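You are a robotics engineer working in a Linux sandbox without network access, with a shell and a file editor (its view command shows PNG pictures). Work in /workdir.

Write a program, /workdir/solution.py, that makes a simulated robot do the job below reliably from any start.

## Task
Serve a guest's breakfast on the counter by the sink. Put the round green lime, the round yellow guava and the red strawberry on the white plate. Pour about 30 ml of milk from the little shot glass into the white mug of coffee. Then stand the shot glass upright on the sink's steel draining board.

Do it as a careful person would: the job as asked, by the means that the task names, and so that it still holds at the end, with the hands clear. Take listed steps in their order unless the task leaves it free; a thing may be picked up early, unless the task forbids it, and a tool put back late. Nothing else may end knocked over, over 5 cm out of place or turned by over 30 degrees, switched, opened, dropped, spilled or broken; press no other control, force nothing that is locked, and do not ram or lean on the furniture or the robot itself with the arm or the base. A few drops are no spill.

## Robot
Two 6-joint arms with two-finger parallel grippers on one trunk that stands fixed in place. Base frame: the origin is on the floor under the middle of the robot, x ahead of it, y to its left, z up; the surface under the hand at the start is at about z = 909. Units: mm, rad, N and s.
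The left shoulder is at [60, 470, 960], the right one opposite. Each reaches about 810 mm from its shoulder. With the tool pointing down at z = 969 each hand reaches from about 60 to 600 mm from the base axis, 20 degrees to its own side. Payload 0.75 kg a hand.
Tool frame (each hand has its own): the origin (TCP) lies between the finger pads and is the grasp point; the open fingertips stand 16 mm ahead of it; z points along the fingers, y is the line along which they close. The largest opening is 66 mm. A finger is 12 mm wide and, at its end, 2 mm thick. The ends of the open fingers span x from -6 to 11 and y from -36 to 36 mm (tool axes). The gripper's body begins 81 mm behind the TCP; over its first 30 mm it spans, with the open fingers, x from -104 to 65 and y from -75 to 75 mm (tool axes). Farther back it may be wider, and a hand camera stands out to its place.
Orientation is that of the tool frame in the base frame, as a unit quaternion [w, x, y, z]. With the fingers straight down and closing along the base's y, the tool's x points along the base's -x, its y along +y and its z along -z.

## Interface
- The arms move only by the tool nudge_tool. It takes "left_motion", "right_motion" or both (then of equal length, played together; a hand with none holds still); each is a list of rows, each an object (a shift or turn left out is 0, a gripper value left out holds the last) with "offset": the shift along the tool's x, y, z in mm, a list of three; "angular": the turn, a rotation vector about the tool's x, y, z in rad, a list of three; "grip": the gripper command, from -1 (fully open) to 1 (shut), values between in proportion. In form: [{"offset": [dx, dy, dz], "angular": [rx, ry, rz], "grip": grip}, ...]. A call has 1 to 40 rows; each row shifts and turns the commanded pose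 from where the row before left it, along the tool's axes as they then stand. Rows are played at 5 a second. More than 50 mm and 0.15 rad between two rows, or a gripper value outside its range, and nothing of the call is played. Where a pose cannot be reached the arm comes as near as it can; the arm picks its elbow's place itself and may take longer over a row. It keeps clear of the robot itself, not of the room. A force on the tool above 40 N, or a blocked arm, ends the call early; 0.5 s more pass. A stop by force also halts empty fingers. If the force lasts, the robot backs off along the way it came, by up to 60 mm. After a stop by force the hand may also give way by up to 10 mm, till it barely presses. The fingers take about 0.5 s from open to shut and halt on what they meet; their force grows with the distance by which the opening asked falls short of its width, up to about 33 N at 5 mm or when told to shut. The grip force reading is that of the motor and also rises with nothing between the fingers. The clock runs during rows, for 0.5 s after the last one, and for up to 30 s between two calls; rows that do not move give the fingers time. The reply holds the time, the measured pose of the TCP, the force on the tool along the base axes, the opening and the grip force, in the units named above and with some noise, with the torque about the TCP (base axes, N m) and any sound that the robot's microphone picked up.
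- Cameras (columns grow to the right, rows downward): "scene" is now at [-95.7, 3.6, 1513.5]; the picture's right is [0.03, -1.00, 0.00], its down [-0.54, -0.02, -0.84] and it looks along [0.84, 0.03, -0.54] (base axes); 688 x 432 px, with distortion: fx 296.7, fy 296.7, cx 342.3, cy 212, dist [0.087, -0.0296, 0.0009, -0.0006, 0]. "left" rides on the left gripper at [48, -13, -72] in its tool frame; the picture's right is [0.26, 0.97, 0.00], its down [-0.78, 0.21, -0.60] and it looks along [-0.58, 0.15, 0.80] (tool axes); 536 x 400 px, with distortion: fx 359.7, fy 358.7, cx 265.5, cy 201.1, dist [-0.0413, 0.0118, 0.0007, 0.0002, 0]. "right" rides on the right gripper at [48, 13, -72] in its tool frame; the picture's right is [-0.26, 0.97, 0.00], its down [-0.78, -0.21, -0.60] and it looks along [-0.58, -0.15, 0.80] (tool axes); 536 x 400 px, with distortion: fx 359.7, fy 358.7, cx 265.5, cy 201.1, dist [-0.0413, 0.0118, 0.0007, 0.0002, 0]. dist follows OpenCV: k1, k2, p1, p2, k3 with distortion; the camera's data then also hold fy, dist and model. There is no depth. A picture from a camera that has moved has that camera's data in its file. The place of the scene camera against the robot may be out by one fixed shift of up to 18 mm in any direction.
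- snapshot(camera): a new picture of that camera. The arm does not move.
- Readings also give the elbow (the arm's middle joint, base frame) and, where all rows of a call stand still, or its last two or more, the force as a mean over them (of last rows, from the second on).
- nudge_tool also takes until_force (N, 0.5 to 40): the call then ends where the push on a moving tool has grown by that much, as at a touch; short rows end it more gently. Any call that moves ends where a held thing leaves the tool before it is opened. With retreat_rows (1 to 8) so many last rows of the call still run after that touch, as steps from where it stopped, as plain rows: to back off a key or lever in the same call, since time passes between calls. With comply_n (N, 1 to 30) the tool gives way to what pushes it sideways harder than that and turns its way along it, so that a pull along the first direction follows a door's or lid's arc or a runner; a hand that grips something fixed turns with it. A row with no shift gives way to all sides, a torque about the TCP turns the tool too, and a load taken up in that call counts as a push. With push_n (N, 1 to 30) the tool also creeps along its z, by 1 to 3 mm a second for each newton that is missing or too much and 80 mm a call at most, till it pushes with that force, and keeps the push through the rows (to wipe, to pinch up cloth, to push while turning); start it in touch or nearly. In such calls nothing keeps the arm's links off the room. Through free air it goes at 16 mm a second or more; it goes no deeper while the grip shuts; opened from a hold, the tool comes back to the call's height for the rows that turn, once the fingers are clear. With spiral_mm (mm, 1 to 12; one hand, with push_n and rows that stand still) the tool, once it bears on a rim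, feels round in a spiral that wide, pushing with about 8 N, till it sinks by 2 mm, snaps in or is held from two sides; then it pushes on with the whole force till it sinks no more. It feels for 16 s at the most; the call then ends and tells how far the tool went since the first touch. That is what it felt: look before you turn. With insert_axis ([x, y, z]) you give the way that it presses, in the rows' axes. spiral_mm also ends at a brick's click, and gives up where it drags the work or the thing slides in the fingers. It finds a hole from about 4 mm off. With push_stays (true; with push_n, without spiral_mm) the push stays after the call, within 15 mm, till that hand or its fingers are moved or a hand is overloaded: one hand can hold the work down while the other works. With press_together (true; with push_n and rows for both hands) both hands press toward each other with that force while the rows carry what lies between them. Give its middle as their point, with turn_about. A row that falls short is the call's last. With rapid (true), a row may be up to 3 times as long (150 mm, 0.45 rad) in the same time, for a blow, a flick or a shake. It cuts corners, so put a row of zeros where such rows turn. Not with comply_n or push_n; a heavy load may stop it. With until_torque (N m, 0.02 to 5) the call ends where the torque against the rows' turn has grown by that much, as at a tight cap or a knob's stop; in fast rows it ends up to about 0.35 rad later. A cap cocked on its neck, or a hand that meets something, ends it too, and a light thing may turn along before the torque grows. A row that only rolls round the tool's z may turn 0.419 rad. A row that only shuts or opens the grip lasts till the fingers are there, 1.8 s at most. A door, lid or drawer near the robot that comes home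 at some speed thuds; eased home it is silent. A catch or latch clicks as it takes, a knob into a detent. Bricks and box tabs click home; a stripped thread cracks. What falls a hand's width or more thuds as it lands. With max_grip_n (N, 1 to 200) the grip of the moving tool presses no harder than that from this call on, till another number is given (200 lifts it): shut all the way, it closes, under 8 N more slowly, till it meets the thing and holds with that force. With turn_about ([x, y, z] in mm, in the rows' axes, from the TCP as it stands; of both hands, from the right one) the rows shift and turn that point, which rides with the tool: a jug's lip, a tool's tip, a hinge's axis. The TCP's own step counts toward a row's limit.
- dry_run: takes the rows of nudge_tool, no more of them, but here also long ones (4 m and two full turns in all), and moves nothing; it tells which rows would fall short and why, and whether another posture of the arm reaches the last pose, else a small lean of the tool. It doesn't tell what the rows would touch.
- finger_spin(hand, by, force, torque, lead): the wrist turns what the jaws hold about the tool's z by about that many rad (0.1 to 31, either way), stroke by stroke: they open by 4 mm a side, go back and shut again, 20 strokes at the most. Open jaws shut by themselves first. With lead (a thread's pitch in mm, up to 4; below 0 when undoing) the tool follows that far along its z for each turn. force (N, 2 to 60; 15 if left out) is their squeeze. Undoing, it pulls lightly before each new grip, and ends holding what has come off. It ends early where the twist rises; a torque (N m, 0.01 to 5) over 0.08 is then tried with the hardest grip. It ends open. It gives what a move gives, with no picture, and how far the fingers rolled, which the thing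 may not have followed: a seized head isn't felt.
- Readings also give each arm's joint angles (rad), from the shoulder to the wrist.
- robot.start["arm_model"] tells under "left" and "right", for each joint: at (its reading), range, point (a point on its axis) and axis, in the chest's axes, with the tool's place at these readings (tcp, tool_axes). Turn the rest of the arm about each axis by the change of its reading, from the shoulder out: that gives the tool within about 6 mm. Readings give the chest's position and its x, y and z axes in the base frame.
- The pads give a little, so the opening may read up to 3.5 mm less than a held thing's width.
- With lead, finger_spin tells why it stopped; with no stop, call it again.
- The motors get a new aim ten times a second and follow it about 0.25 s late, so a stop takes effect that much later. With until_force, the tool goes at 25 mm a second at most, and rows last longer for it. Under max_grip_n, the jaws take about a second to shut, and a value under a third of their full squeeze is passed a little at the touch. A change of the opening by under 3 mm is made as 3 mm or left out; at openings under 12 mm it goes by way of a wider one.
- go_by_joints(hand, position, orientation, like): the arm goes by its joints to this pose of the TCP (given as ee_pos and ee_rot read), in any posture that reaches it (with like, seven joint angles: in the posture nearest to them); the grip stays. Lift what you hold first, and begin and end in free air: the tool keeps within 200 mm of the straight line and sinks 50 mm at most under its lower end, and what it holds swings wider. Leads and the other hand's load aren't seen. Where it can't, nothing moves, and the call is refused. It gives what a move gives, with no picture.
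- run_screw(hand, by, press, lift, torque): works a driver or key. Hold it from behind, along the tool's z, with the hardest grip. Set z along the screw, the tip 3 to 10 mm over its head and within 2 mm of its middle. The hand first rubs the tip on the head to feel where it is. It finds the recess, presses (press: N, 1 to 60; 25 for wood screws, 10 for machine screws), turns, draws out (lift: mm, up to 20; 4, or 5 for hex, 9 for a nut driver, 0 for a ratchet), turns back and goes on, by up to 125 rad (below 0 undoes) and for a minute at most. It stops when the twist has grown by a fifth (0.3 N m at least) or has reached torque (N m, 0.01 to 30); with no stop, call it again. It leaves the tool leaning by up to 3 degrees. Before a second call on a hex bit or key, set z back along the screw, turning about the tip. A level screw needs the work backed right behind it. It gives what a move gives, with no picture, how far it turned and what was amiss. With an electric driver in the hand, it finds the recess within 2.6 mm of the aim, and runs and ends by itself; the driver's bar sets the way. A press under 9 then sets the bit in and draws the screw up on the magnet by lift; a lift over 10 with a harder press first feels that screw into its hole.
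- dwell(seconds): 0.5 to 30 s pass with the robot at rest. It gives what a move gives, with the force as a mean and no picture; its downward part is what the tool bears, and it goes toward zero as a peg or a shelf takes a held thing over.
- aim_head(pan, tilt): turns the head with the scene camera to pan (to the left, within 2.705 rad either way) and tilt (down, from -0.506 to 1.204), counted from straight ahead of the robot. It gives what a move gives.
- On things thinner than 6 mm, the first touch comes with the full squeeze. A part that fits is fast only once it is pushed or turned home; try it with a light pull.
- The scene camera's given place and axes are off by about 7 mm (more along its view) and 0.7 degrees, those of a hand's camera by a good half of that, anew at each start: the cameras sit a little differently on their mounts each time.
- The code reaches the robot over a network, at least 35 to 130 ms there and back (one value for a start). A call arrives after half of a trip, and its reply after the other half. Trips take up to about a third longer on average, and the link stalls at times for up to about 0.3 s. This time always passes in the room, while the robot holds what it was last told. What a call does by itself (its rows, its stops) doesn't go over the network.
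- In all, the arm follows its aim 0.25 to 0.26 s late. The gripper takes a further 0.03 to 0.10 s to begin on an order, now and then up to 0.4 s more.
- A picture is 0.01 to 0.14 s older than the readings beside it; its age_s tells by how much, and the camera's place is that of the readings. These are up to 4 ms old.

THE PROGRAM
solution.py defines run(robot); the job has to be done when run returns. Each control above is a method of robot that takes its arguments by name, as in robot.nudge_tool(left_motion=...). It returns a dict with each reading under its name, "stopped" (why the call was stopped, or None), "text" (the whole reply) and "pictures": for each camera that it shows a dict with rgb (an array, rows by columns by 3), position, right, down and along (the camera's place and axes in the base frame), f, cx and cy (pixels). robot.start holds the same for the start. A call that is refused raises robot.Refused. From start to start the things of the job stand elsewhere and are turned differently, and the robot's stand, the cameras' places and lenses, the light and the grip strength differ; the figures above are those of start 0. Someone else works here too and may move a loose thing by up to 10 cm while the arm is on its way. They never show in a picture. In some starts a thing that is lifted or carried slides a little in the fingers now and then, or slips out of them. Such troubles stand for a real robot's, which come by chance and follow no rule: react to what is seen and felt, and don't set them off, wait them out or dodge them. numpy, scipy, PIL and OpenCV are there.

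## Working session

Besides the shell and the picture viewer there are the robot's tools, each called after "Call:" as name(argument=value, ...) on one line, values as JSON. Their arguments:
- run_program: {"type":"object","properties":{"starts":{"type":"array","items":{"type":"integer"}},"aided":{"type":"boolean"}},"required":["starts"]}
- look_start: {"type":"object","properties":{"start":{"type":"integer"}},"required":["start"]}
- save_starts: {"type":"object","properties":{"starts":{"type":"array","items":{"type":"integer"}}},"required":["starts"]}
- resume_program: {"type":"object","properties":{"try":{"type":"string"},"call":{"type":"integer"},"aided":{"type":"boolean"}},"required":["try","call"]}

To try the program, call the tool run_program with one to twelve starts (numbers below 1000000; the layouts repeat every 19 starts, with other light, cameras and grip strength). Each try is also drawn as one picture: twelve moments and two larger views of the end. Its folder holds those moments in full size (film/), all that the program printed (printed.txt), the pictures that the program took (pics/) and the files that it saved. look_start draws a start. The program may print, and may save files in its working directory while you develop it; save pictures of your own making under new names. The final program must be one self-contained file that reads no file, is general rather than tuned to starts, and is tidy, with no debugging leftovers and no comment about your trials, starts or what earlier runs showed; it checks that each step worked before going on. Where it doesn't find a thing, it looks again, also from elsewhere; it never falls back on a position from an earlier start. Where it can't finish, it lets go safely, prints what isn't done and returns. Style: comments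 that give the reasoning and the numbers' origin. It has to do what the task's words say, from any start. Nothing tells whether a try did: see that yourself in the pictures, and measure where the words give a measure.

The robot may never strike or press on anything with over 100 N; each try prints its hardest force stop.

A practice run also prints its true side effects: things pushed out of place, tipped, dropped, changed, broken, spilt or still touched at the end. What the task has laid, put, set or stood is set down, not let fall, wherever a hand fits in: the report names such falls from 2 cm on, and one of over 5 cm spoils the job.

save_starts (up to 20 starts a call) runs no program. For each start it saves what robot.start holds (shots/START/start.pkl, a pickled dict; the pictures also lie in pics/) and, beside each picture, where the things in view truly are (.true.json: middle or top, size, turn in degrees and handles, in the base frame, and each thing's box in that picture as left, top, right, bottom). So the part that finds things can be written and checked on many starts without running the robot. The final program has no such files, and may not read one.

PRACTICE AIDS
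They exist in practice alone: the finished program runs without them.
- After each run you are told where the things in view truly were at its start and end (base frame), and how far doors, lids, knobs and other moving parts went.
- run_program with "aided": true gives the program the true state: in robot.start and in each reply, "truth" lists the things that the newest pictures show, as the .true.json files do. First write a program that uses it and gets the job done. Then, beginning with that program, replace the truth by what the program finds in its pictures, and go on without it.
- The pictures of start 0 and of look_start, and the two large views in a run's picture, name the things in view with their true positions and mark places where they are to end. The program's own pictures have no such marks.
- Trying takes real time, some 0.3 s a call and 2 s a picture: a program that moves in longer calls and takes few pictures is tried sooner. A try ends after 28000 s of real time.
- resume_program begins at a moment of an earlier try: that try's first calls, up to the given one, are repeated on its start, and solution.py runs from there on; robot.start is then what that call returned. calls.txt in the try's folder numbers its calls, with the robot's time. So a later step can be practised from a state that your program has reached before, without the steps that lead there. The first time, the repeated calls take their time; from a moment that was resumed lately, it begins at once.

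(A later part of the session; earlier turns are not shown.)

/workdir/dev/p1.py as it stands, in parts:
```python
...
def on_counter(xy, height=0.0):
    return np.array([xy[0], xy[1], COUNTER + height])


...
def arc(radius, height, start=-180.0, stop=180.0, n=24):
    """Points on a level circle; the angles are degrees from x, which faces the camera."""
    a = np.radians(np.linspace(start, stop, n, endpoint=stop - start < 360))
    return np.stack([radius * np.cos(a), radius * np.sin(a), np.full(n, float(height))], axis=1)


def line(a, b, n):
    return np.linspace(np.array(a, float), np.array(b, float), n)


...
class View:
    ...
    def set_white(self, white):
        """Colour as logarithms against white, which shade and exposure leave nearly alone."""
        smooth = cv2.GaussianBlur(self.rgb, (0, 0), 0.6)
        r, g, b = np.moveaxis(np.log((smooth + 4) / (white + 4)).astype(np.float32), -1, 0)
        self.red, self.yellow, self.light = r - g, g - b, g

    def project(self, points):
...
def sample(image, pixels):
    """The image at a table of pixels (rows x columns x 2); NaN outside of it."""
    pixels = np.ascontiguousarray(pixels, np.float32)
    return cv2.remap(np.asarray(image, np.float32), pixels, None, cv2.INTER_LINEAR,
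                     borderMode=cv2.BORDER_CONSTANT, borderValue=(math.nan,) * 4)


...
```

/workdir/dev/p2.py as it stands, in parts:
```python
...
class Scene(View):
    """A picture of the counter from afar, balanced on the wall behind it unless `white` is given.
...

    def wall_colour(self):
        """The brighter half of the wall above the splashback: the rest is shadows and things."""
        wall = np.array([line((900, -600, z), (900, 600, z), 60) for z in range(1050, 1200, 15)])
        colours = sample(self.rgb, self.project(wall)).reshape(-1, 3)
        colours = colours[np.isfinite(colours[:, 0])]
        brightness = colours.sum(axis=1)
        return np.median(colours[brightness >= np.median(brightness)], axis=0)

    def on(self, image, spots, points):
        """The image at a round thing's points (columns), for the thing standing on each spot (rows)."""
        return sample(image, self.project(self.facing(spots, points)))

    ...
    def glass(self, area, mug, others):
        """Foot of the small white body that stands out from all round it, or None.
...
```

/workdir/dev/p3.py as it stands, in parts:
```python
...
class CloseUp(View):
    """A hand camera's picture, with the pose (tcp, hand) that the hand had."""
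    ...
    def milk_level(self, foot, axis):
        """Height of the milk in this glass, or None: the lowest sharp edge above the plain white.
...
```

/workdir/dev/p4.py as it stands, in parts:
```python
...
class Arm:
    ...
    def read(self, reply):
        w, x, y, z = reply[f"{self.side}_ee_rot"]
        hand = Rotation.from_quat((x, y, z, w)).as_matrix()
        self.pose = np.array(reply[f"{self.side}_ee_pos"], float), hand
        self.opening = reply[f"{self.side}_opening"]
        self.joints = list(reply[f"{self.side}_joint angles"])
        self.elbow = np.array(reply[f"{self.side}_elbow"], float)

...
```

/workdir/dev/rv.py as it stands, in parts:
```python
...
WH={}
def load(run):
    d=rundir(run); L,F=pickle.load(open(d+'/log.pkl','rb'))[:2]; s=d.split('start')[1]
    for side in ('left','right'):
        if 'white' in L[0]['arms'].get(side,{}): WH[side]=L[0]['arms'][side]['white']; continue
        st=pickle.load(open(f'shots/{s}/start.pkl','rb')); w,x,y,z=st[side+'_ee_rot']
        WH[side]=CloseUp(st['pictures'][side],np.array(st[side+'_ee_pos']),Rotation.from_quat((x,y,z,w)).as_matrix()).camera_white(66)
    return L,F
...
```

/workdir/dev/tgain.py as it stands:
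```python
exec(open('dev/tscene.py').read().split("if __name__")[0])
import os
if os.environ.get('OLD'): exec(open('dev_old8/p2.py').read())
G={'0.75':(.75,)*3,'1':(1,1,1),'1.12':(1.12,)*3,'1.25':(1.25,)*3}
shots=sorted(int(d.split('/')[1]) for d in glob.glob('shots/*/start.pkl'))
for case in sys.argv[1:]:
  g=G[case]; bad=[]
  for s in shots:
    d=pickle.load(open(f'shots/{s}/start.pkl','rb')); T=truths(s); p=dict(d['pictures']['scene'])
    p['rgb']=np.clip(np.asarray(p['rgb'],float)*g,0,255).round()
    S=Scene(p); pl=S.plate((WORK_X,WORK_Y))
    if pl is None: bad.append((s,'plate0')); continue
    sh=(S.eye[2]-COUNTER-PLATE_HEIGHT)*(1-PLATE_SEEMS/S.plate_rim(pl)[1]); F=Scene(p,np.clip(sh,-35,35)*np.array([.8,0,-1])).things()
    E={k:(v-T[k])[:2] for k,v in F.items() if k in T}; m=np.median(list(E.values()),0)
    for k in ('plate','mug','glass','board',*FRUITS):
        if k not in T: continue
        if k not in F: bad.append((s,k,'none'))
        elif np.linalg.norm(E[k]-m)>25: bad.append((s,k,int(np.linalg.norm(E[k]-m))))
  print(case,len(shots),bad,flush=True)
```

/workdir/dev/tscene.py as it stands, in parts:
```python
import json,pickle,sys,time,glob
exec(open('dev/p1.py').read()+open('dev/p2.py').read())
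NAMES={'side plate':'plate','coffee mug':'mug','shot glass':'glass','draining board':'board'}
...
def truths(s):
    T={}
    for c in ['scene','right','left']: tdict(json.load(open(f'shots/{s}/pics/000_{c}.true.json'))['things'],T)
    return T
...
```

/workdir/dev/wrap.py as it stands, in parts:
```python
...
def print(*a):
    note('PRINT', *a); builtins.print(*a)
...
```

View /workdir/pics/a.png

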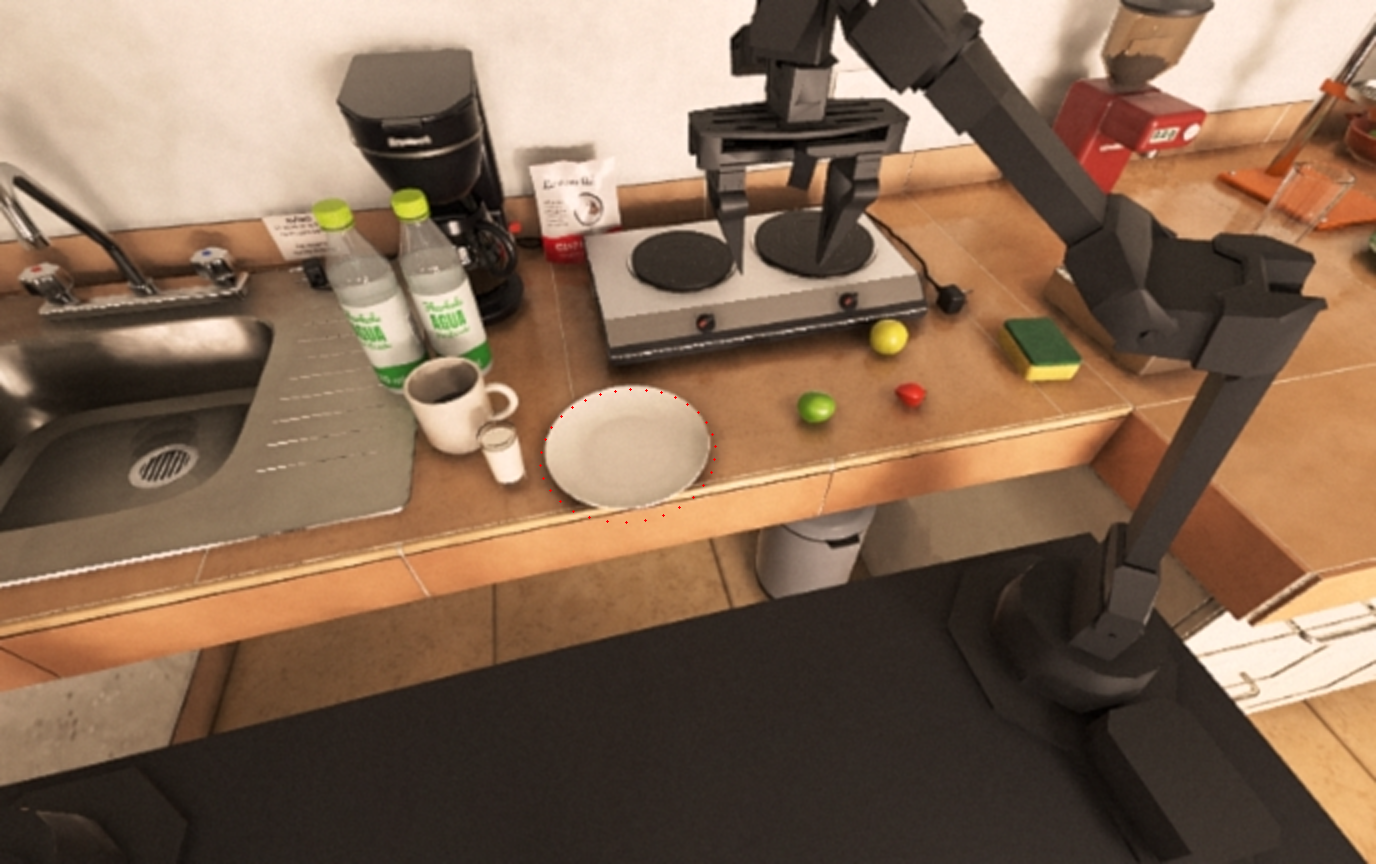

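```bash
cd /workdir && cat > dev/twall.py <<'E'
exec(open('dev/rv.py').read())
np.set_printoptions(suppress=True,linewidth=160)
shots=sorted(int(d.split('/')[1]) for d in glob.glob('shots/*/start.pkl')); 
def wall2(self,n):
    wall = np.array([line((900, -600, z), (900, 600, z), 60) for z in range(1050, 1200, 15)])
    colours = sample(self.rgb, self.project(wall)).reshape(-1, 3)
    colours = colours[np.isfinite(colours[:, 0])]
    colours = colours[np.argsort(-colours.sum(axis=1))]
    bright = np.median(colours[:len(colours) // 2], axis=0)
    ok = colours[colours.max(axis=1) < 250]
    cast = np.median(ok[:n], axis=0)
    return (bright if bright.max() < 250 else cast * bright[1] / cast[1]), len(ok), len(colours)
for g in (1,1.12,1.25,1.4):
    R=[]
    for s in shots:
        d=pickle.load(open(f'shots/{s}/start.pkl','rb')); T=truths(s)
        p=dict(d['pictures']['scene']); p['rgb']=np.clip(np.asarray(p['rgb'],float)*g,0,255).round(); S=Scene(p)
        pts=S.project(on_counter(T['plate'],12)+np.vstack([arc(r,0,n=16) for r in (20,40,60)]))
        row=[s,S.wall_colour().max()]+[np.median(sample(a,pts)) for a in (S.red,S.yellow)]
        for n in (30,80):
            w,k,m=wall2(S,n); S.set_white(w); row+=[np.median(sample(a,pts)) for a in (S.red,S.yellow)]
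        R.append(row+[k,m])
    R=np.array(R); print(g,'clipped',(R[:,1]>=250).sum()); print(np.percentile(R[:,2:],(0,5,50,95,100),axis=0).round(3))
    if g==1: print(R[R[:,1]>=250].round(2))
E
python3 dev/twall.py
```

```text
Traceback (most recent call last):
  File "/workdir/dev/twall.py", line 19, in <module>
    row=[s,S.wall_colour().max()]+[np.median(sample(a,pts)) for a in (S.red,S.yellow)]
                                             ~~~~~~^^^^^^^
  File "<string>", line 161, in sample
cv2.error: OpenCV(4.12.0) /io/opencv/modules/imgproc/src/imgwarp.cpp:1821: error: (-215:Assertion failed) ((map1.type() == CV_32FC2 || map1.type() == CV_16SC2) && map2.empty()) || (map1.type() == CV_32FC1 && map2.type() == CV_32FC1) in function 'remap'
```

```bash
cd /workdir && sed -i 's/for r in (20,40,60)\]))/for r in (20,40,60)]))[None]/' dev/twall.py && python3 dev/twall.py
```

```text
1 clipped 11
[[ -0.001   0.034   0.01    0.041  -0.002   0.024  78.    204.   ]
 [  0.014   0.052   0.016   0.053   0.015   0.052 215.25  305.35 ]
 [  0.029   0.078   0.029   0.077   0.028   0.076 593.    600.   ]
 [  0.046   0.116   0.046   0.11    0.046   0.11  600.    600.   ]
 [  0.058   0.137   0.058   0.132   0.058   0.132 600.    600.   ]]
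[[  5.   252.85   0.02   0.07   0.02   0.07   0.02   0.07 229.   372.  ]
 [ 24.   254.97   0.02   0.13   0.02   0.05   0.02   0.05 211.   600.  ]
 [ 36.   254.24   0.04   0.13   0.02   0.08   0.02   0.08 337.   600.  ]
 [117.   253.94   0.05   0.08   0.02   0.07   0.03   0.07 344.   600.  ]
 [121.   250.28   0.02   0.1    0.03   0.1    0.02   0.1  370.   505.  ]
 [137.   254.71   0.04   0.14   0.03   0.09   0.03   0.08 363.   600.  ]
 [138.   254.83   0.03   0.05   0.01   0.05  -0.     0.02  78.   279.  ]
 [140.   253.17   0.03   0.09   0.03   0.09   0.03   0.09 389.   600.  ]
 [153.   254.22   0.02   0.05   0.03   0.06   0.02   0.05 341.   600.  ]
 [161.   254.84  -0.     0.06   0.02   0.06   0.02   0.05 291.   597.  ]
 [170.   254.29   0.01   0.03   0.02   0.04   0.02   0.04 354.   600.  ]]
1.12 clipped 55
[[ -0.018   0.007  -0.053  -0.13   -0.076  -0.473  57.    204.   ]
 [ -0.      0.025  -0.004   0.033  -0.026  -0.003 108.    305.35 ]
 [  0.028   0.081   0.027   0.067   0.026   0.064 341.5   600.   ]
 [  0.058   0.133   0.042   0.101   0.042   0.096 595.    600.   ]
 [  0.134   0.163   0.054   0.114   0.054   0.114 600.    600.   ]]
1.25 clipped 75
[[ -0.009   0.     -0.115  -0.592  -0.168  -0.215  43.    204.   ]
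 [ -0.001   0.001  -0.044  -0.063  -0.091  -0.1    88.7   305.35 ]
 [  0.018   0.079   0.02    0.049   0.015   0.046 223.    600.   ]
 [  0.064   0.136   0.034   0.08    0.036   0.075 408.9   600.   ]
 [  0.09    0.167   0.041   0.104   0.079   0.1   588.    600.   ]]
1.4 clipped 78
[[  0.      0.     -0.141  -0.166  -0.171  -0.334  35.    204.   ]
 [  0.      0.     -0.079  -0.098  -0.112  -0.145  79.6   305.35 ]
 [  0.      0.061  -0.001   0.014  -0.016   0.007 187.5   600.   ]
 [  0.053   0.136   0.034   0.071   0.033   0.065 310.    600.   ]
 [  0.078   0.149   0.037   0.09    0.041   0.072 398.    600.   ]]
```

```bash
cd /workdir && python3 - <<'E'
s=open('dev/twall.py').read()
s=s.replace("ok = colours[colours.max(axis=1) < 250]","ok = colours[(colours.max(axis=1) < 250)&(colours.max(axis=1) > n)]\n    if len(ok)<15: return bright,len(ok),len(colours)").replace("ok[:n]","ok[:30]").replace("for n in (30,80)","for n in (215,232)").replace("    if g==1: print(R[R[:,1]>=250].round(2))\n","")
open('dev/twall.py','w').write(s)
E
python3 dev/twall.py
```

```text
1 clipped 11
[[ -0.001   0.034   0.013   0.041   0.013   0.041   0.    204.   ]
 [  0.014   0.052   0.016   0.053   0.016   0.053   0.85  305.35 ]
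 [  0.029   0.078   0.029   0.077   0.029   0.077 112.5   600.   ]
 [  0.046   0.116   0.046   0.11    0.046   0.11  307.65  600.   ]
 [  0.058   0.137   0.058   0.132   0.058   0.132 358.    600.   ]]
1.12 clipped 55
[[ -0.018   0.007  -0.028  -0.064  -0.028  -0.005   2.    204.   ]
 [ -0.      0.025   0.007   0.037   0.007   0.039   9.    305.35 ]
 [  0.028   0.081   0.027   0.068   0.027   0.07   78.5   600.   ]
 [  0.058   0.133   0.042   0.103   0.042   0.105 184.45  600.   ]
 [  0.134   0.163   0.054   0.133   0.057   0.133 314.    600.   ]]
1.25 clipped 75
[[ -0.009   0.     -0.098  -0.123  -0.085  -0.397   0.    204.   ]
 [ -0.001   0.001  -0.029  -0.022  -0.016  -0.002   5.    305.35 ]
 [  0.018   0.079   0.02    0.05    0.019   0.05   31.5   600.   ]
 [  0.064   0.136   0.035   0.086   0.038   0.097  89.6   600.   ]
 [  0.09    0.167   0.06    0.163   0.073   0.163 103.    600.   ]]
1.4 clipped 78
[[  0.      0.     -0.118  -0.174  -0.155  -0.186   0.    204.   ]
 [  0.      0.     -0.054  -0.06   -0.058  -0.098   2.    305.35 ]
 [  0.      0.061   0.      0.019   0.      0.023  17.5   600.   ]
 [  0.053   0.136   0.034   0.094   0.034   0.115  62.    600.   ]
 [  0.078   0.149   0.049   0.144   0.049   0.144  75.    600.   ]]
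```

```bash
cd /workdir && python3 - <<'E'
s=open('dev/p2.py').read()
old='''        brightness = colours.sum(axis=1)
        return np.median(colours[brightness >= np.median(brightness)], axis=0)
'''
new='''        brightness, peak = colours.sum(axis=1), colours.max(axis=1)
        white = np.median(colours[brightness >= np.median(brightness)], axis=0)
        # A burnt-out wall has lost its cast, which then shows where it stays just short of 255.
        short = (peak > 235) & (peak < 250)
        if white.max() >= 250 and short.sum() >= 15:
            cast = np.median(colours[short], axis=0)
            return cast * white[1] / cast[1]
        return white
'''
assert old in s
open('dev/p2.py','w').write(s.replace(old,new))
E
(OMP_NUM_THREADS=1 timeout 560 python3 dev/tgain.py 1 1.25 > /tmp/a40.txt & OMP_NUM_THREADS=1 timeout 560 python3 dev/tgain.py 1.12 > /tmp/a33.txt; wait); cat /tmp/a40.txt /tmp/a33.txt
```

```text
1 78 [(146, 'board', 32)]
1.25 78 [(15, 'plate0'), (36, 'plate0'), (131, 'board', 32), (131, 'lime', 25), (131, 'strawberry', 31), (133, 'glass', 566), (146, 'mug', 'none'), (146, 'glass', 'none'), (146, 'board', 37)]
1.12 78 [(146, 'board', 35), (146, 'strawberry', 25)]
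```

```bash
cd /workdir && sed -n 290,758p dev/p5.py
```

```text
        self.check_hold(name)
        # 3 mm of air: the hand's height is not known better, and a press would dent the fruit.
        arm.move(self.held_over(spot, hand, PLATE_FLOOR + 3 + slid), step=10.0)
        arm.settle(3.0)
        arm.release(arm.opening + 12)
        room.at[name] = spot
        arm.move(shifted(arm.goal, -55 * hand[:, 2]), step=15.0)
        arm.grip(WIDEST)


# ---------------------------------------------------------------------------------------------
# The milk

def milk_up_to(height):
    """Millilitres in the upright glass: a cone's frustum."""
    a, b = glass_radius(GLASS_FLOOR) - GLASS_WALL, glass_radius(height) - GLASS_WALL
    return math.pi * (height - GLASS_FLOOR) * (a * a + a * b + b * b) / 3000


def milk_kept_at(tilt):
    """Millilitres that the tilted glass holds below its lip, summed over slices across its axis."""
    z = np.linspace(GLASS_FLOOR, GLASS_HEIGHT, 200)
    r = glass_radius(z) - GLASS_WALL
    dry = np.clip((r[-1] - (GLASS_HEIGHT - z) / math.tan(tilt)) / r, -1, 1)
    return float(np.mean(r * r * (np.arccos(dry) - dry * np.sqrt(1 - dry * dry)))) * (z[-1] - z[0]) / 1000


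def tilt_that_keeps(ml):
    tilts = np.radians(np.arange(88.0, 1.0, -1.0))
    return float(np.interp(ml, [milk_kept_at(t) for t in tilts], tilts))


def evenly(poses, swing):
    """Poses along `poses`, as few as keep each turn between them within `swing`, equally spaced."""
    turns = np.cumsum([0.0] + [np.linalg.norm(turn_of(a[1].T @ b[1])) for a, b in zip(poses, poses[1:])])
    result = []
    for angle in np.linspace(0, turns[-1], math.ceil(turns[-1] / swing) + 1):
        i = min(int(np.searchsorted(turns, angle, side="right")) - 1, len(poses) - 2)
        share = (angle - turns[i]) / max(turns[i + 1] - turns[i], 1e-9)
        (a, hand_a), (b, hand_b) = poses[i], poses[i + 1]
        result.append((a + share * (b - a), hand_a @ turn(share * turn_of(hand_a.T @ hand_b))))
    return result


class MilkServer:
    WANTED, CLOSE_ENOUGH = 30.0, 2.5  # ml; a level is read to about 1 ml
    PITCH = math.radians(45)          # of the fingers; the hand's camera then looks level at the glass
    # The glass lies flat on the pads a third of the way from the TCP to the fingertips. They take it
    # above its centre of mass, at about 37 mm when full, and so low that the camera sees all the milk.
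    ON_PADS, GRIP_HEIGHT = PAD + (0, 0, 5), 47.0          # tool frame; mm above the foot
    TOUCH, GRIP = 6, 25               # N; under 8 the fingers close slowly, so that nothing slops over
    GENTLY = 8.0                      # mm a row, or 40 mm/s, for carrying: the milk is 10 mm from the rim
    # The fingers may catch a sliding glass as late as by their tips at its rim, 42 mm on. So much room
    # is kept under its foot on the way down, and over the mug 16 mm more, for the arm's sag and error.
    SLIDE = 42.0
    HOVER = MUG_HEIGHT + SLIDE + 16
    NEARER = 45.0                     # the glass waits over the mug's near rim: that saves reach
    FIT = 0.46                        # a glass scores 0.5 to 0.8, other white things seldom over 0.4
    # Spreads for CloseUp.glass: round a firm hold, and round one where it has slid down or swung.
    FIRM, SLID = (2.0, 1.5, 4.0, 0.06, 0.03), (4.0, 1.5, 10.0, 0.2, 0.03)
    DREGS = GLASS_FLOOR + 9           # up to here there is milk in the glass after any pour
    TRIES = 8

    def __init__(self, arm, room, lookout):
        self.arm, self.room, self.lookout = arm, room, lookout
        self.foot = self.axis = None  # of the held glass, in the tool frame
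        # What the hand is off by, as the standing glass shows: its lean (tool frame), and in height.
        self.leans, self.height_error = [np.zeros(3)], 0.0
        self.picked_at = self.let_go_at = None
        self.full = self.level = GLASS_FLOOR      # the milk's height before the first pour, and now
        self.style = None             # of pouring: see `tilted`
        self.begun = self.unread = False          # there was a pour; one since the level was read
        self.up_in_pour = None        # the vertical in the tool frame at that pour's deepest tilt
        self.tilt_error = 0.0         # by how much a pour falls short of its tilt
        self.tipping = self.loose = self.stands = False
        self.doubts = 0               # how often the glass could not be made out in the fingers

    def poured(self):
        return milk_up_to(self.full) - milk_up_to(self.level)

    def serve(self):
        """Picks, pours and stands the glass. After a trouble it begins with a new look and grip."""
        for tries_left in range(self.TRIES, 0, -1):
            try:
                if tries_left < self.TRIES:
                    self.recover()
                self.pick()
                if tries_left > 2:    # the last tries are kept for standing the glass, poured or not
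                    self.pour()
                self.stand()
                if self.poured() > self.WANTED - 2 * self.CLOSE_ENOUGH or tries_left <= 3:
                    return
                print("Taking the glass again: standing, it shows that too little is poured.")
            except Trouble as trouble:
                print(f"Trying again with the glass: {trouble}.")
        self.recover()

    def recover(self):
        """Empties the hand: a glass that it still has is set down about where it was taken."""
        arm, tipping, self.tipping = self.arm, self.tipping, False
        if self.foot is not None:
            if self.holds():
                if tipping:
                    arm.move(self.over_mug(self.style[0]), swing=0.149)
                self.set_down(self.picked_at)
                return
            self.foot, self.let_go_at = None, on_counter(arm.goal[0] + arm.goal[1] @ self.foot)
            arm.move(shifted(arm.goal, 30 * UP), step=12.0)       # opening here could brush its rim
        arm.release()
        arm.move(self.drawn_back(arm.goal, 50), step=12.0)

    # Picking it up

    def plumb(self, heading):
        """The true vertical as the readings have it, for a hand that points this way."""
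        return unit(UP + tool_axes(heading, self.PITCH) @ np.mean(self.leans, axis=0))

    def grasp(self, foot, heading):
        """The pose whose pads lie flat on the standing glass, so that closing does not tip it."""
        up = self.plumb(heading)
        hand = turn(np.cross(UP, up)) @ tool_axes(heading, self.PITCH)
        return foot + self.GRIP_HEIGHT * up - hand @ self.ON_PADS, hand

    @staticmethod
    def ahead(pose):
        return unit(np.cross(pose[1][:, 1], UP))

    def drawn_back(self, pose, by):
        """The hand comes and goes on a slope of 30 degrees, which keeps the whole glass in view."""
        return shifted(pose, by * (0.5 * UP - 0.87 * self.ahead(pose)))

    def choose_heading(self, foot):
        """The heading, as straight out from the shoulder as may be, that leaves 25 mm of room."""
        def cost(swing):
            pose = self.grasp(foot, self.arm.heading_to(foot) + swing)
            poses = [self.drawn_back(pose, by) for by in range(0, 126, 25)]
            gap = self.room.gaps(hand_balls(WIDEST), poses, ["glass"], False).min()
            return (8 * abs(swing) + crowding(gap, 25)
                    + 300 * strain(self.arm.side, poses + [shifted(pose, 110 * UP)]))
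        return self.arm.heading_to(foot) + min(np.radians(range(-80, 81, 10)), key=cost)

    def sight(self, foot, spread):
        """Measures the standing glass within about `spread` of this foot: its foot, lean and level."""
        view = self.arm.look()
        up = self.plumb(heading_of(self.ahead(self.arm.pose)))
        surely_milk = self.DREGS if self.begun else 50.0      # the wanted 30 ml stand 55 mm high
        seen, axis, fit = view.glass(foot, up, (spread, spread, 4.0, 0.06, 0.06), surely_milk)
        if fit < self.FIT or apart(seen, foot) > 3 * spread:
            raise Trouble("it is not where it was")
        return seen, (axis - UP) @ view.hand, view.milk_level(seen, axis)

    def find(self):
        """Brings the hand before the glass, with the fingertips still above its rim."""
        room, lookout = self.room, self.lookout
        lookout.survey("mug", "board", *(["glass"] if self.let_go_at is None else []))
        for name in ("mug", "board"):
            if name not in room.at:
                raise Trouble(f"the {name} does not show")
        if self.let_go_at is not None:            # nearly empty, it would hardly show from afar
            room.at["glass"], self.let_go_at = self.let_go_at, None
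        shows = "glass" in room.at
        if not shows:                             # the hand's camera looks behind the mug for it
            room.at["glass"] = lookout.hidden_by(room.at["mug"])
        foot = room.at["glass"]
        # The spot counts as ruled out till the hand's camera has seen the glass there.
        lookout.not_glass = [*lookout.not_glass[-1:], foot] if shows else []
        heading = self.choose_heading(foot)
        room.travel(self.arm, self.drawn_back(self.grasp(foot, heading), 125), step=45.0)
        foot, lean, height = self.sight(foot, 14.0)
        self.leans, lookout.not_glass = [lean], []
        if not shows:                             # a guess tells nothing of the scene camera's error
            room.at["glass"] = on_counter(foot)
        return foot, heading, height

    def close_in(self):
        """Brings the open fingers round the glass. Returns its foot and axis, and notes its level."""
        arm = self.arm
        foot, heading, height = self.find()
        heights = [height]
        for back in (50, 0, 0, 0):
            arm.move(self.drawn_back(self.grasp(foot, heading), back), step=12.0)
            arm.settle(4.0 if back else 2.0)
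            foot, lean, height = self.sight(foot, 7.0 if back else 4.0)
            self.leans.append(lean)
            heights.append(height)
            # The lean is surer as a mean, and the place at the grip's height surer than the foot's.
            foot = foot + self.GRIP_HEIGHT * (UP + arm.pose[1] @ lean - self.plumb(heading))
            off = arm.pose[0] - self.grasp(foot, heading)[0]
            if abs(off @ level(heading)) < 4 and abs(off @ arm.pose[1][:, 1]) < 2.5 and abs(off[2]) < 4:
                break
        heights = [height for height in heights if height is not None]
        if not heights:
            raise Trouble("the milk's level does not show")
        self.note_level(np.median(heights))
        return foot, self.plumb(heading)

    def pick(self):
        arm = self.arm
        foot, axis = self.close_in()
        self.lookout.trust_anew()     # this hand's own error counts for half from here on
        self.lookout.measured("glass", foot)
        self.picked_at, self.style = self.room.at.pop("glass"), None
        self.height_error = COUNTER - foot[2]
        self.loose = self.stands = False
        arm.grip(0.0, self.TOUCH)
        self.note_hold(foot, axis)
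        arm.grip(0.0, self.GRIP)
        arm.move(shifted(arm.goal, 25 * UP), step=self.GENTLY)
        self.check_hold()

    def holds(self):
        return 27 < self.arm.opening < 42     # 33 to 40 mm of glass, less what the pads give

    def foot_height(self):
        return (self.arm.goal[0] + self.arm.goal[1] @ self.foot)[2] - COUNTER + self.height_error

    def sits_well(self):
        """It may slide by 10 mm and swing by 16 degrees, but not creep out to the fingertips.

        A hand that steepens to right the glass loses reach, so by a far mug 7 degrees are the limit.
        """
        from_pads = self.foot + self.GRIP_HEIGHT * self.axis - self.ON_PADS
        slid, crept = from_pads @ self.axis, from_pads @ np.cross((0, 1, 0), self.axis)
        swing = math.degrees(math.asin(-self.axis[2]) - self.PITCH)
        far = strain(self.arm.side, [self.over_mug(self.arm.heading_to(self.room.at["mug"]))]) > 0.04
        return abs(slid) < 10 and crept < 8 and -16 < swing < (7 if far else 16)

    def note_hold(self, foot, axis):
        tcp, hand = self.arm.pose
        self.foot, self.axis = (foot - tcp) @ hand, axis @ hand
        self.arm.load = np.array([(*(self.foot + h * self.axis), GLASS_RIM) for h in (-3, 17, 40, 63)])

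    def check_hold(self):
        """Measures how the glass sits in the fingers. Returns the milk's level, or None.

        A glass that is not made out counts as loose; from the third such doubt on, the feel of the
        fingers has to do.
        """
        arm = self.arm
        if not self.holds():
            raise Trouble(f"the fingers are {arm.opening:.0f} mm apart")
        view, (tcp, hand) = arm.look(), arm.pose
        foot, axis = tcp + hand @ self.foot, hand @ self.axis
        surely_milk = self.DREGS if self.unread else max(self.level - 2, self.DREGS)
        best = view.glass(foot, axis, self.FIRM, surely_milk)
        swung = turn(-0.17 * hand[:, 1])          # as it slides, its foot swings away from the wrist
        for slide in (12, 28):
            lower = tcp + swung @ (foot - slide * axis - tcp)
            slid = view.glass(lower, swung @ axis, self.SLID, surely_milk)
            best = slid if slid[2] > best[2] + 0.03 else best
        foot, axis, fit = best
        if fit < self.FIT:
            self.doubts += 1
            self.loose |= self.doubts < 3
            return None
        self.note_hold(foot, axis)
        self.loose |= not self.sits_well()
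        return view.milk_level(foot, axis)

    def error_shown(self, height):
        """By how much the last pour fell short of its tilt, if it has left this level.

        The glass counts as it sits now, so that a swing in the fingers is not made up for twice.
        """
        return math.acos(self.up_in_pour @ self.axis) - tilt_that_keeps(milk_up_to(height))

    def note_level(self, height):
        if not self.begun:
            self.full = height
        if self.up_in_pour is not None:
            self.tilt_error = float(np.clip(self.error_shown(height), -0.1, 0.12))
        self.level, self.unread, self.up_in_pour = height, False, None

    # Pouring

    def upright(self, spot, height, heading, share=1.0):
        """The pose that holds the glass plumb with its foot this high above the spot.

        `share` is how much of its swing in the fingers the hand makes up for.
        """
        hand = tool_axes(heading, self.PITCH)
        hand = turn(share * np.cross(hand @ self.axis, self.plumb(heading))) @ hand
        return on_counter(spot, height - self.height_error) - hand @ self.foot, hand

    def over_mug(self, heading):
        return self.upright(self.room.at["mug"] - self.NEARER * level(heading), self.HOVER, heading)

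    def tilted(self, style, tilt, gap=18.0):
        """The pose that holds the glass at this tilt with its lip over the mug, `gap` clear of the rim.

        The style is the hand's heading, the sense in which its wrist rolls, and by how much it nods
        first. The roll does most of the work, as that joint alone turns briskly with the lip at rest.
        """
        heading, sense, nod = style
        mug = self.room.at["mug"]
        hand, axis, plumb = self.upright(mug, 0.0, heading)[1], self.axis, self.plumb(heading)
        # Rolling swings the glass round a cone, whose last 6 degrees of tilt would come too slowly.
        nod = min(np.clip(nod, -tilt, tilt), 2 * math.acos(-axis[2]) - math.radians(6) - tilt)
        hand = turn(nod * np.cross(UP, level(heading))) @ hand

        def beyond(roll):
            return math.cos(tilt) - plumb @ hand @ turn((0, 0, sense * roll)) @ axis
        if beyond(0.0) < 0:
            hand = hand @ turn((0, 0, sense * (brentq(beyond, 0.0, 2.8) if beyond(2.8) > 0 else 2.8)))
        up = turn(np.cross(plumb, UP)) @ hand @ axis
        way = level(heading_of(up) if tilt > 0.01 else heading)
        # The lip goes past the mug's middle, since the first milk runs back along the steep wall.
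        past = float(np.interp(math.degrees(tilt), (45, 70), (14.0, 5.0)))
        cos, sin = math.cos(tilt), max(math.sin(tilt), 0.01)
        # Either the foot is over the rim, or it hangs outside and the wall must clear the rim.
        height = min(GLASS_HEIGHT * cos + gap, ((MUG_RADIUS + past) * cos + gap) / sin)
        lip = on_counter(mug, MUG_HEIGHT + height - self.height_error) + past * way
        # Till 20 degrees, where nothing can run out yet, the glass is coming in from where it waited.
        lip -= self.NEARER * ramp(math.degrees(tilt), 20, 0) * level(heading)
        middle = lip - GLASS_RIM * (cos * way - sin * UP) - GLASS_HEIGHT / 2 * up
        return middle - hand @ (self.foot + GLASS_HEIGHT / 2 * self.axis), hand

    def choose_style(self):
        """The style that the arm reaches with ease and that keeps 35 mm from the bottles."""
        arm, mug = self.arm, self.room.at["mug"]

        def cost(style):
            heading, sense, nod = style
            poses = [self.tilted(style, tilt) for tilt in np.radians((0, 20, 35, 50, 65, 80))]
            gap = self.room.gaps(arm.balls(), poses, ["mug"], False).min()
            return (15 * abs(heading - arm.heading_to(mug)) + 3 * (sense < 0) - 20 * nod
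                    + crowding(gap, 35) + 300 * strain(arm.side, [self.over_mug(heading), *poses]))
        return min(((arm.heading_to(mug) + swing, sense, nod) for swing in np.radians(range(-30, 31, 10))
                    for sense in (1, -1) for nod in np.radians((5, -5, -15))), key=cost)

    def see_mug(self):
        at = self.room.at
        return self.lookout.past(self.arm).mug(round_about(at["mug"]), at.get("plate"))

    def hover(self):
        """Brings the glass upright over the mug, and sees that the mug is still under it."""
        arm, room = self.arm, self.room
        stayed = False
        for _ in range(4):
            if not self.loose:
                self.style = self.style or self.choose_style()
                room.travel(arm, self.over_mug(self.style[0]), room=15.0, step=self.GENTLY)
                arm.settle(4.0)
                self.check_hold()
            if self.loose:
                raise Trouble("it does not sit in the fingers as it was taken")
            mug = self.see_mug()
            # A mug that a look from aside has just found in its place can only be hidden by the hand.
            if stayed if mug is None else apart(mug, room.at["mug"]) < 10:
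                return
            if mug is None:           # out of the way of a clear look
                aside = self.upright(room.at["board"], self.HOVER, arm.heading_to(room.at["board"]))
                room.travel(arm, aside, room=15.0, step=self.GENTLY)
                mug = self.see_mug()
            if mug is None:
                break
            stayed = apart(mug, room.at["mug"]) < 10
            room.at["mug"], self.style = mug, None
        raise Trouble("the mug is not where it was")

    def tip(self, tilt):
        """Tips the glass and rights it, nearly as fast as rows may turn: a slow stream clings."""
        arm, tilts = self.arm, np.linspace(0.0, tilt, 30)
        self.tipping = self.begun = self.unread = True
        arm.move(*evenly([self.tilted(self.style, t) for t in tilts], 0.135), swing=0.149)
        arm.wait(0.8)                 # the stream runs dry
        self.up_in_pour = self.plumb(self.style[0]) @ arm.goal[1]
        back = evenly([self.tilted(self.style, t, gap=22.0) for t in tilts[::-1]], 0.135)
        arm.move(*back[1:], self.over_mug(self.style[0]), swing=0.149)
        self.tipping = False
        arm.wait(1.0)                 # the milk comes to rest

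    def pour(self):
        """Pours by tilt, which sets what stays in the glass, and reads the level after each pour.

        The tilt may be 1.5 degrees off, or 2 ml, and too much cannot be taken back, so the first pour
        aims a little short. What it leaves tells the tilt's error, and the next makes up the rest.
        """
        for pours in range(5):
            if self.unread:
                height = self.check_hold()
                # A level that is 6 degrees' worth above what the tilt lets expect is probably misread.
                if (height is None or self.up_in_pour is None
                        or self.error_shown(height) - self.tilt_error > math.radians(6)):
                    raise Trouble("the milk's level is in doubt")
                self.note_level(height)
            if self.poured() > self.WANTED - self.CLOSE_ENOUGH or pours == 4:
                return
            self.hover()
            short = 1.0 if self.poured() < 10 else 0.0
            self.tip(tilt_that_keeps(milk_up_to(self.full) - self.WANTED + short) + self.tilt_error)

    # Standing it

    def choose_spot(self, near):
        """A spot up to 40 mm from this one and a heading, with 30 mm of room and in easy reach."""
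        arm = self.arm
        balls = np.vstack([hand_balls(WIDEST), arm.load])
        # No nearer to the counter's front edge than the sink's steel comes, or than the spot asked for.
        front = min(self.room.at["board"][0] - BOARD_FROM_CORNER[0], near[0])
        spots = [near + (x, y, 0) for x in (0, -40, 40) for y in (0, -25, 25) if near[0] + x >= front]

        def cost(spot, heading):
            pose = self.upright(spot, 0.0, heading)
            poses = [self.drawn_back(pose, by) for by in (0, 40, 80)]
            gap = self.room.gaps(balls, poses, clutter=False).min()
            return (apart(spot, near) / 4 + 8 * abs(heading - arm.heading_to(spot)) + crowding(gap, 30)
                    + 300 * strain(arm.side, poses + [shifted(pose, self.SLIDE * UP)]))
        return min(((spot, arm.heading_to(spot) + swing) for spot in spots
                    for swing in np.radians(range(-80, 81, 10))), key=lambda way: cost(*way))

    def set_down(self, near):
        """Lowers the glass near this spot, lets go and draws back. Returns where its foot stands."""
        arm, room = self.arm, self.room
        spot, heading = self.choose_spot(near)
        # Across first and then straight down, which clears the mug even if it has just been moved.
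        # Up there, a glass that has swung is righted only as far as the arm reaches.
        above = [self.upright(spot, max(self.foot_height(), self.SLIDE), heading, share)
                 for share in (1.0, 0.75, 0.5, 0.25, 0.0)]
        across = next((pose for pose in above if strain(arm.side, [pose]) < 0.04), above[-1])
        for pose in (across, self.upright(spot, self.SLIDE, heading)):
            room.travel(arm, pose, room=15.0, step=2 * self.GENTLY)
        self.check_hold()
        height = self.SLIDE if self.loose else 12     # a loose glass may hang lower than it seems
        arm.move(self.upright(spot, height, heading), step=self.GENTLY)
        # The force reading drowns in friction, but the soft arm stays behind when the foot touches.
        behind = arm.pose[0][2] - arm.goal[0][2]
        for _ in range(int(height / 3) + 5):
            arm.move(shifted(arm.goal, -3 * UP))
            if arm.pose[0][2] - arm.goal[0][2] > behind + 4:
                break
        foot = on_counter(arm.pose[0] + arm.pose[1] @ self.foot)
        arm.release(arm.opening + 8)  # a little first: the glass settles between the fingers
        self.foot, self.let_go_at, room.at["glass"] = None, foot, foot
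        arm.grip(WIDEST)
        arm.move(self.drawn_back(arm.goal, 80), step=12.0)
        return foot

    def stand(self):
        """Stands the glass on the board, sees it upright there, and reads its level once more."""
        foot = self.set_down(self.room.at["board"])
        height = self.sight(foot - self.height_error * UP, 7.0)[2]
        self.stands = True
        if height is not None and not self.unread:
            self.note_level(height)


# ---------------------------------------------------------------------------------------------

def run(robot):
    room = Room()
    left, right = Arm(robot, "left"), Arm(robot, "right")
    lookout = Lookout(robot, room, left, right)
    fruit, milk = FruitServer(right, room, lookout), MilkServer(left, room, lookout)
    # The second round of the fruit parks both hands and sees that the plate is still as it should be.
    for step in (fruit.serve, milk.serve, fruit.serve):
        try:
            step()
        except Trouble as trouble:
            print(f"Giving up a step: {trouble}.")
    not_done = [f"the {name} is not seen on the plate" for name in fruit.missing()]
    if abs(milk.poured() - milk.WANTED) > 2 * milk.CLOSE_ENOUGH:
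        not_done.append(f"{milk.poured():.0f} ml of milk are poured, not {milk.WANTED:.0f}")
    if not milk.stands:
        not_done.append("the glass is not seen standing on the draining board")
    if not_done:
        print("Not done: " + "; ".join(not_done) + ".")
    else:
        print(f"Breakfast is served, with {milk.poured():.0f} ml of milk in the coffee.")
```

```bash
cd /workdir && python3 - <<'E'
s=open('dev/p2.py').read()
s=s.replace("return cast * white[1] / cast[1]","return (white + cast * white[1] / cast[1]) / 2")
open('dev/p2.py','w').write(s)
E
(OMP_NUM_THREADS=1 timeout 560 python3 dev/tgain.py 1 1.25 > /tmp/a40.txt & OMP_NUM_THREADS=1 timeout 560 python3 dev/tgain.py 1.12 > /tmp/a33.txt; wait); cat /tmp/a40.txt /tmp/a33.txt; cat dev/tlook2.py; ls dev
```

```text
1 78 [(146, 'board', 32)]
1.25 78 [(15, 'plate0'), (36, 'mug', 'none'), (36, 'glass', 'none'), (146, 'glass', 47), (146, 'board', 38)]
1.12 78 [(146, 'glass', 25), (146, 'board', 36)]
exec(open('dev/tlook.py').read().split("D='runs")[0])
for d in sorted(glob.glob(f'runs/{int(sys.argv[1]):03d}_*')):
    fs=sorted(glob.glob(d+'/pics/*_right.png'))[1:]; P=[pic(f[:-4]) for f in fs]
    print(d[-2:],' '.join('%s:%d'%(f[-13:-10].lstrip('0'),round(math.degrees(math.asin(np.clip(-h[2,2],-1,1))))) for f,(p,t,h) in zip(fs,P)))
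brief.sh
camchk.py
col.py
crop.py
e1.py
e2.py
e3.py
e4.py
e5.py
e6.py
e7.py
ed.py
fmax.py
fruitlooks.pkl
g2.py
gfruit.py
handchk.py
hues.py
lag.py
lib0.py
mkglass.py
mkset.py
mont.py
ovl.py
p1.py
p2.py
p3.py
p4.py
p5.py
rv.py
t10.py
t11.py
t12.py
t13.py
t14.py
t2.py
t3.py
t4.py
t5.py
t6.py
t7.py
t8.py
t9.py
tcall.py
tfruit.py
tfruit2.py
tfruit3.py
tfruit4.py
tgain.py
thand.py
thandle.py
thold.py
tileclip.py
tk.py
tlag.py
tlev.py
tlook.py
tlook2.py
tmargin.py
topt.py
tplan.py
tscene.py
tset.py
tsim.py
tslid.py
tslid2.py
tstretch.py
ttilt.py
twall.py
twb.py
v15.py
v36.py
v37.py
v71.py
v9.py
vclut.py
vcrop.py
vend.py
vfit.py
vglass.py
vj.py
vlevel.py
vortho.py
vset.py
vside.py
vz.py
vzoom.py
wrap.py
x_behind.py
x_cal.py
x_fruit.py
x_milk.py
x_move.py
x_side.py
```

```bash
cd /workdir && python3 - <<'E'
s=open('dev/p2.py').read(); o=open('dev_old8/p2.py').read()
a=s.index('    def wall_colour'); b=s.index('    def on(self')
s=s[:a]+o[o.index('    def wall_colour'):o.index('    def on(self')]+s[b:]
open('dev/p2.py','w').write(s)
E
diff dev_old8/p2.py dev/p2.py
cat > dev/tglassgain.py <<'E'
exec(open('dev/rv.py').read())
part=int(sys.argv[1]); seen=set(); items=[]
for d in sorted(glob.glob('runs/*/log.pkl'))[::-1]:
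    d=d[:-8]; r,s=d[5:8],d.split('start')[1]
    if int(r)<25 or s in seen: continue
    L,F=load(f'{r}.{s}'); lv={f['call']:f for f in F if f['kind']=='milk_level'}
    calls=sorted(lv)
    if not calls: continue
    seen.add(s)
    if len(seen)%2!=part: continue
    for c in [calls[0],calls[2],calls[len(calls)*2//3],calls[-1]]:
        gs=[f for f in F if f['kind']=='glass' and f['call']==c]
        if not gs or len(gs[0]['args'])!=4: continue
        f=min(gs,key=lambda f:np.linalg.norm(f['result'][0]-lv[c]['args'][0])); e=L[c]; a=L[min(c+1,len(L)-1)]['arms']['left']; row=[]
        for g in (1,0.8,1.2):
            p=dict(e['out']['pictures']['left']); p['rgb']=np.clip(np.asarray(p['rgb'],float)*g,0,255).round()
            V=CloseUp(p,*e['arms']['left']['pose'],a['shift'],WH['left']); foot,axis,fit=V.glass(*f['args']); h=V.milk_level(foot,axis)
            if g==1: m0,h0=foot+47*axis,h
            row+=[fit,np.linalg.norm(foot+47*axis-m0),np.nan if h is None or h0 is None else h-h0]
        items.append(row)
        if row[6]<0.5 or row[7]>3 or not abs(row[8])<1.6 or row[3]<0.5 or not abs(row[5])<1.6: print(r,s,c,np.round(row,2).tolist(),flush=True)
np.set_printoptions(suppress=True); print(len(items)); print(np.nanpercentile(np.abs(items),(0,5,50,95,100),axis=0).round(2))
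E
(OMP_NUM_THREADS=1 timeout 560 python3 dev/tglassgain.py 0 > /tmp/a40.txt 2>&1 & OMP_NUM_THREADS=1 timeout 560 python3 dev/tglassgain.py 1 > /tmp/a33.txt 2>&1; wait); cat /tmp/a40.txt /tmp/a33.txt
```

```text
18c18,19
< def fruit_colour(view, name):
---
> def fruit_colour(view, name, guava_from=-0.11):
>     """The pixels that have this fruit's colour. Those with less red than `guava_from` are too green."""
21c22,24
<     ripe = (view.yellow > 0.66) & (view.light > -1.3)
---
>     # Glare pales the glossy guava to a yellow of 0.4, while tile that is as bright stays under 0.33.
>     ripe = (view.yellow > 0.66 - 0.28 * ramp(view.rgb[..., 1], 210, 245)) & (view.light > -1.3)
>     burnt_out = view.rgb[..., 0] > 250                   # there is more red than the picture can show
23,24c26,27
<         return ripe & (view.red < -0.11) & (view.red > -0.75)
<     return ripe & (view.red >= -0.11) & (view.red < 0.2)
---
>         return ripe & (view.red < -0.11) & (view.red > -0.75) & ~burnt_out
>     return ripe & ((view.red >= guava_from) | burnt_out) & (view.red < 0.2)
040 36 92 [0.81, 0.0, 0.0, 0.81, 0.08, 0.0, 0.81, 0.12, nan]
44
[[0.58 0.   0.   0.57 0.01 0.   0.51 0.   0.  ]
 [0.64 0.   0.   0.64 0.01 0.   0.6  0.01 0.  ]
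 [0.72 0.   0.   0.72 0.07 0.   0.71 0.14 0.  ]
 [0.84 0.   0.   0.84 0.42 0.25 0.83 0.72 0.25]
 [0.86 0.   0.   0.86 1.06 1.   0.86 1.49 1.25]]
48
[[0.53 0.   0.   0.53 0.01 0.   0.52 0.02 0.  ]
 [0.59 0.   0.   0.59 0.03 0.   0.53 0.02 0.  ]
 [0.72 0.   0.   0.72 0.08 0.   0.71 0.1  0.  ]
 [0.8  0.   0.   0.79 0.54 0.25 0.79 0.59 0.25]
 [0.84 0.   0.   0.84 0.88 0.25 0.82 1.   0.5 ]]
```

```bash
cd /workdir && cat runs/042_start71/printed.txt; ls runs/042_start71/pics | grep png | tr '\n' ' '; sed -n 1,400p runs/042_start71/calls.txt | awk 'NR>=48 && NR<=76' | cut -c1-150; grep -n "FRUITS =" -B2 -A3 dev/p1.py
```

```text
Looking for the strawberry again: the fingers are 46 mm apart.
Breakfast is served, with 32 ml of milk in the coffee.
000_left.png 000_right.png 000_scene.png 004_scene.png 006_right.png 008_right.png 016_right.png 021_scene.png 022_right.png 030_scene.png 032_right.png 034_right.png 042_right.png 047_scene.png 048_right.png 056_scene.png 058_right.png 060_right.png 063_right.png 072_scene.png 074_right.png 076_right.png 082_right.png 087_scene.png 088_right.png 096_scene.png 098_scene.png 100_left.png 102_left.png 110_left.png 112_left.png 117_left.png 120_left.png 121_scene.png 127_left.png 130_left.png 131_scene.png 137_left.png 141_left.png 152_left.png 155_scene.png 48 53.0 s nudge_tool
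49 54.1 s aim_head
50 54.1 s snapshot
51 56.5 s nudge_tool
52 56.5 s snapshot
53 58.3 s nudge_tool
54 58.4 s snapshot
55 60.3 s nudge_tool
56 60.4 s snapshot
57 66.0 s nudge_tool
58 66.8 s nudge_tool
59 68.4 s nudge_tool
60 71.0 s dwell
61 73.0 s nudge_tool
62 74.0 s aim_head
63 74.1 s snapshot
64 76.4 s nudge_tool
65 76.5 s snapshot
66 78.2 s nudge_tool
67 78.3 s snapshot
68 80.2 s nudge_tool
69 81.0 s nudge_tool
70 81.7 s nudge_tool
71 82.5 s nudge_tool
72 82.6 s snapshot
73 86.3 s nudge_tool
74 87.7 s nudge_tool
75 90.8 s nudge_tool
76 90.8 s snapshot
19-COUNTER = 923.0                       # height of the counter and of the draining board
20-UP = np.array([0.0, 0.0, 1.0])
21:FRUITS = {                            # length, width, height
22-    "lime": (45.0, 39.0, 41.0),
23-    "guava": (50.0, 44.0, 46.0),
24-    "strawberry": (37.0, 29.0, 29.0),
```

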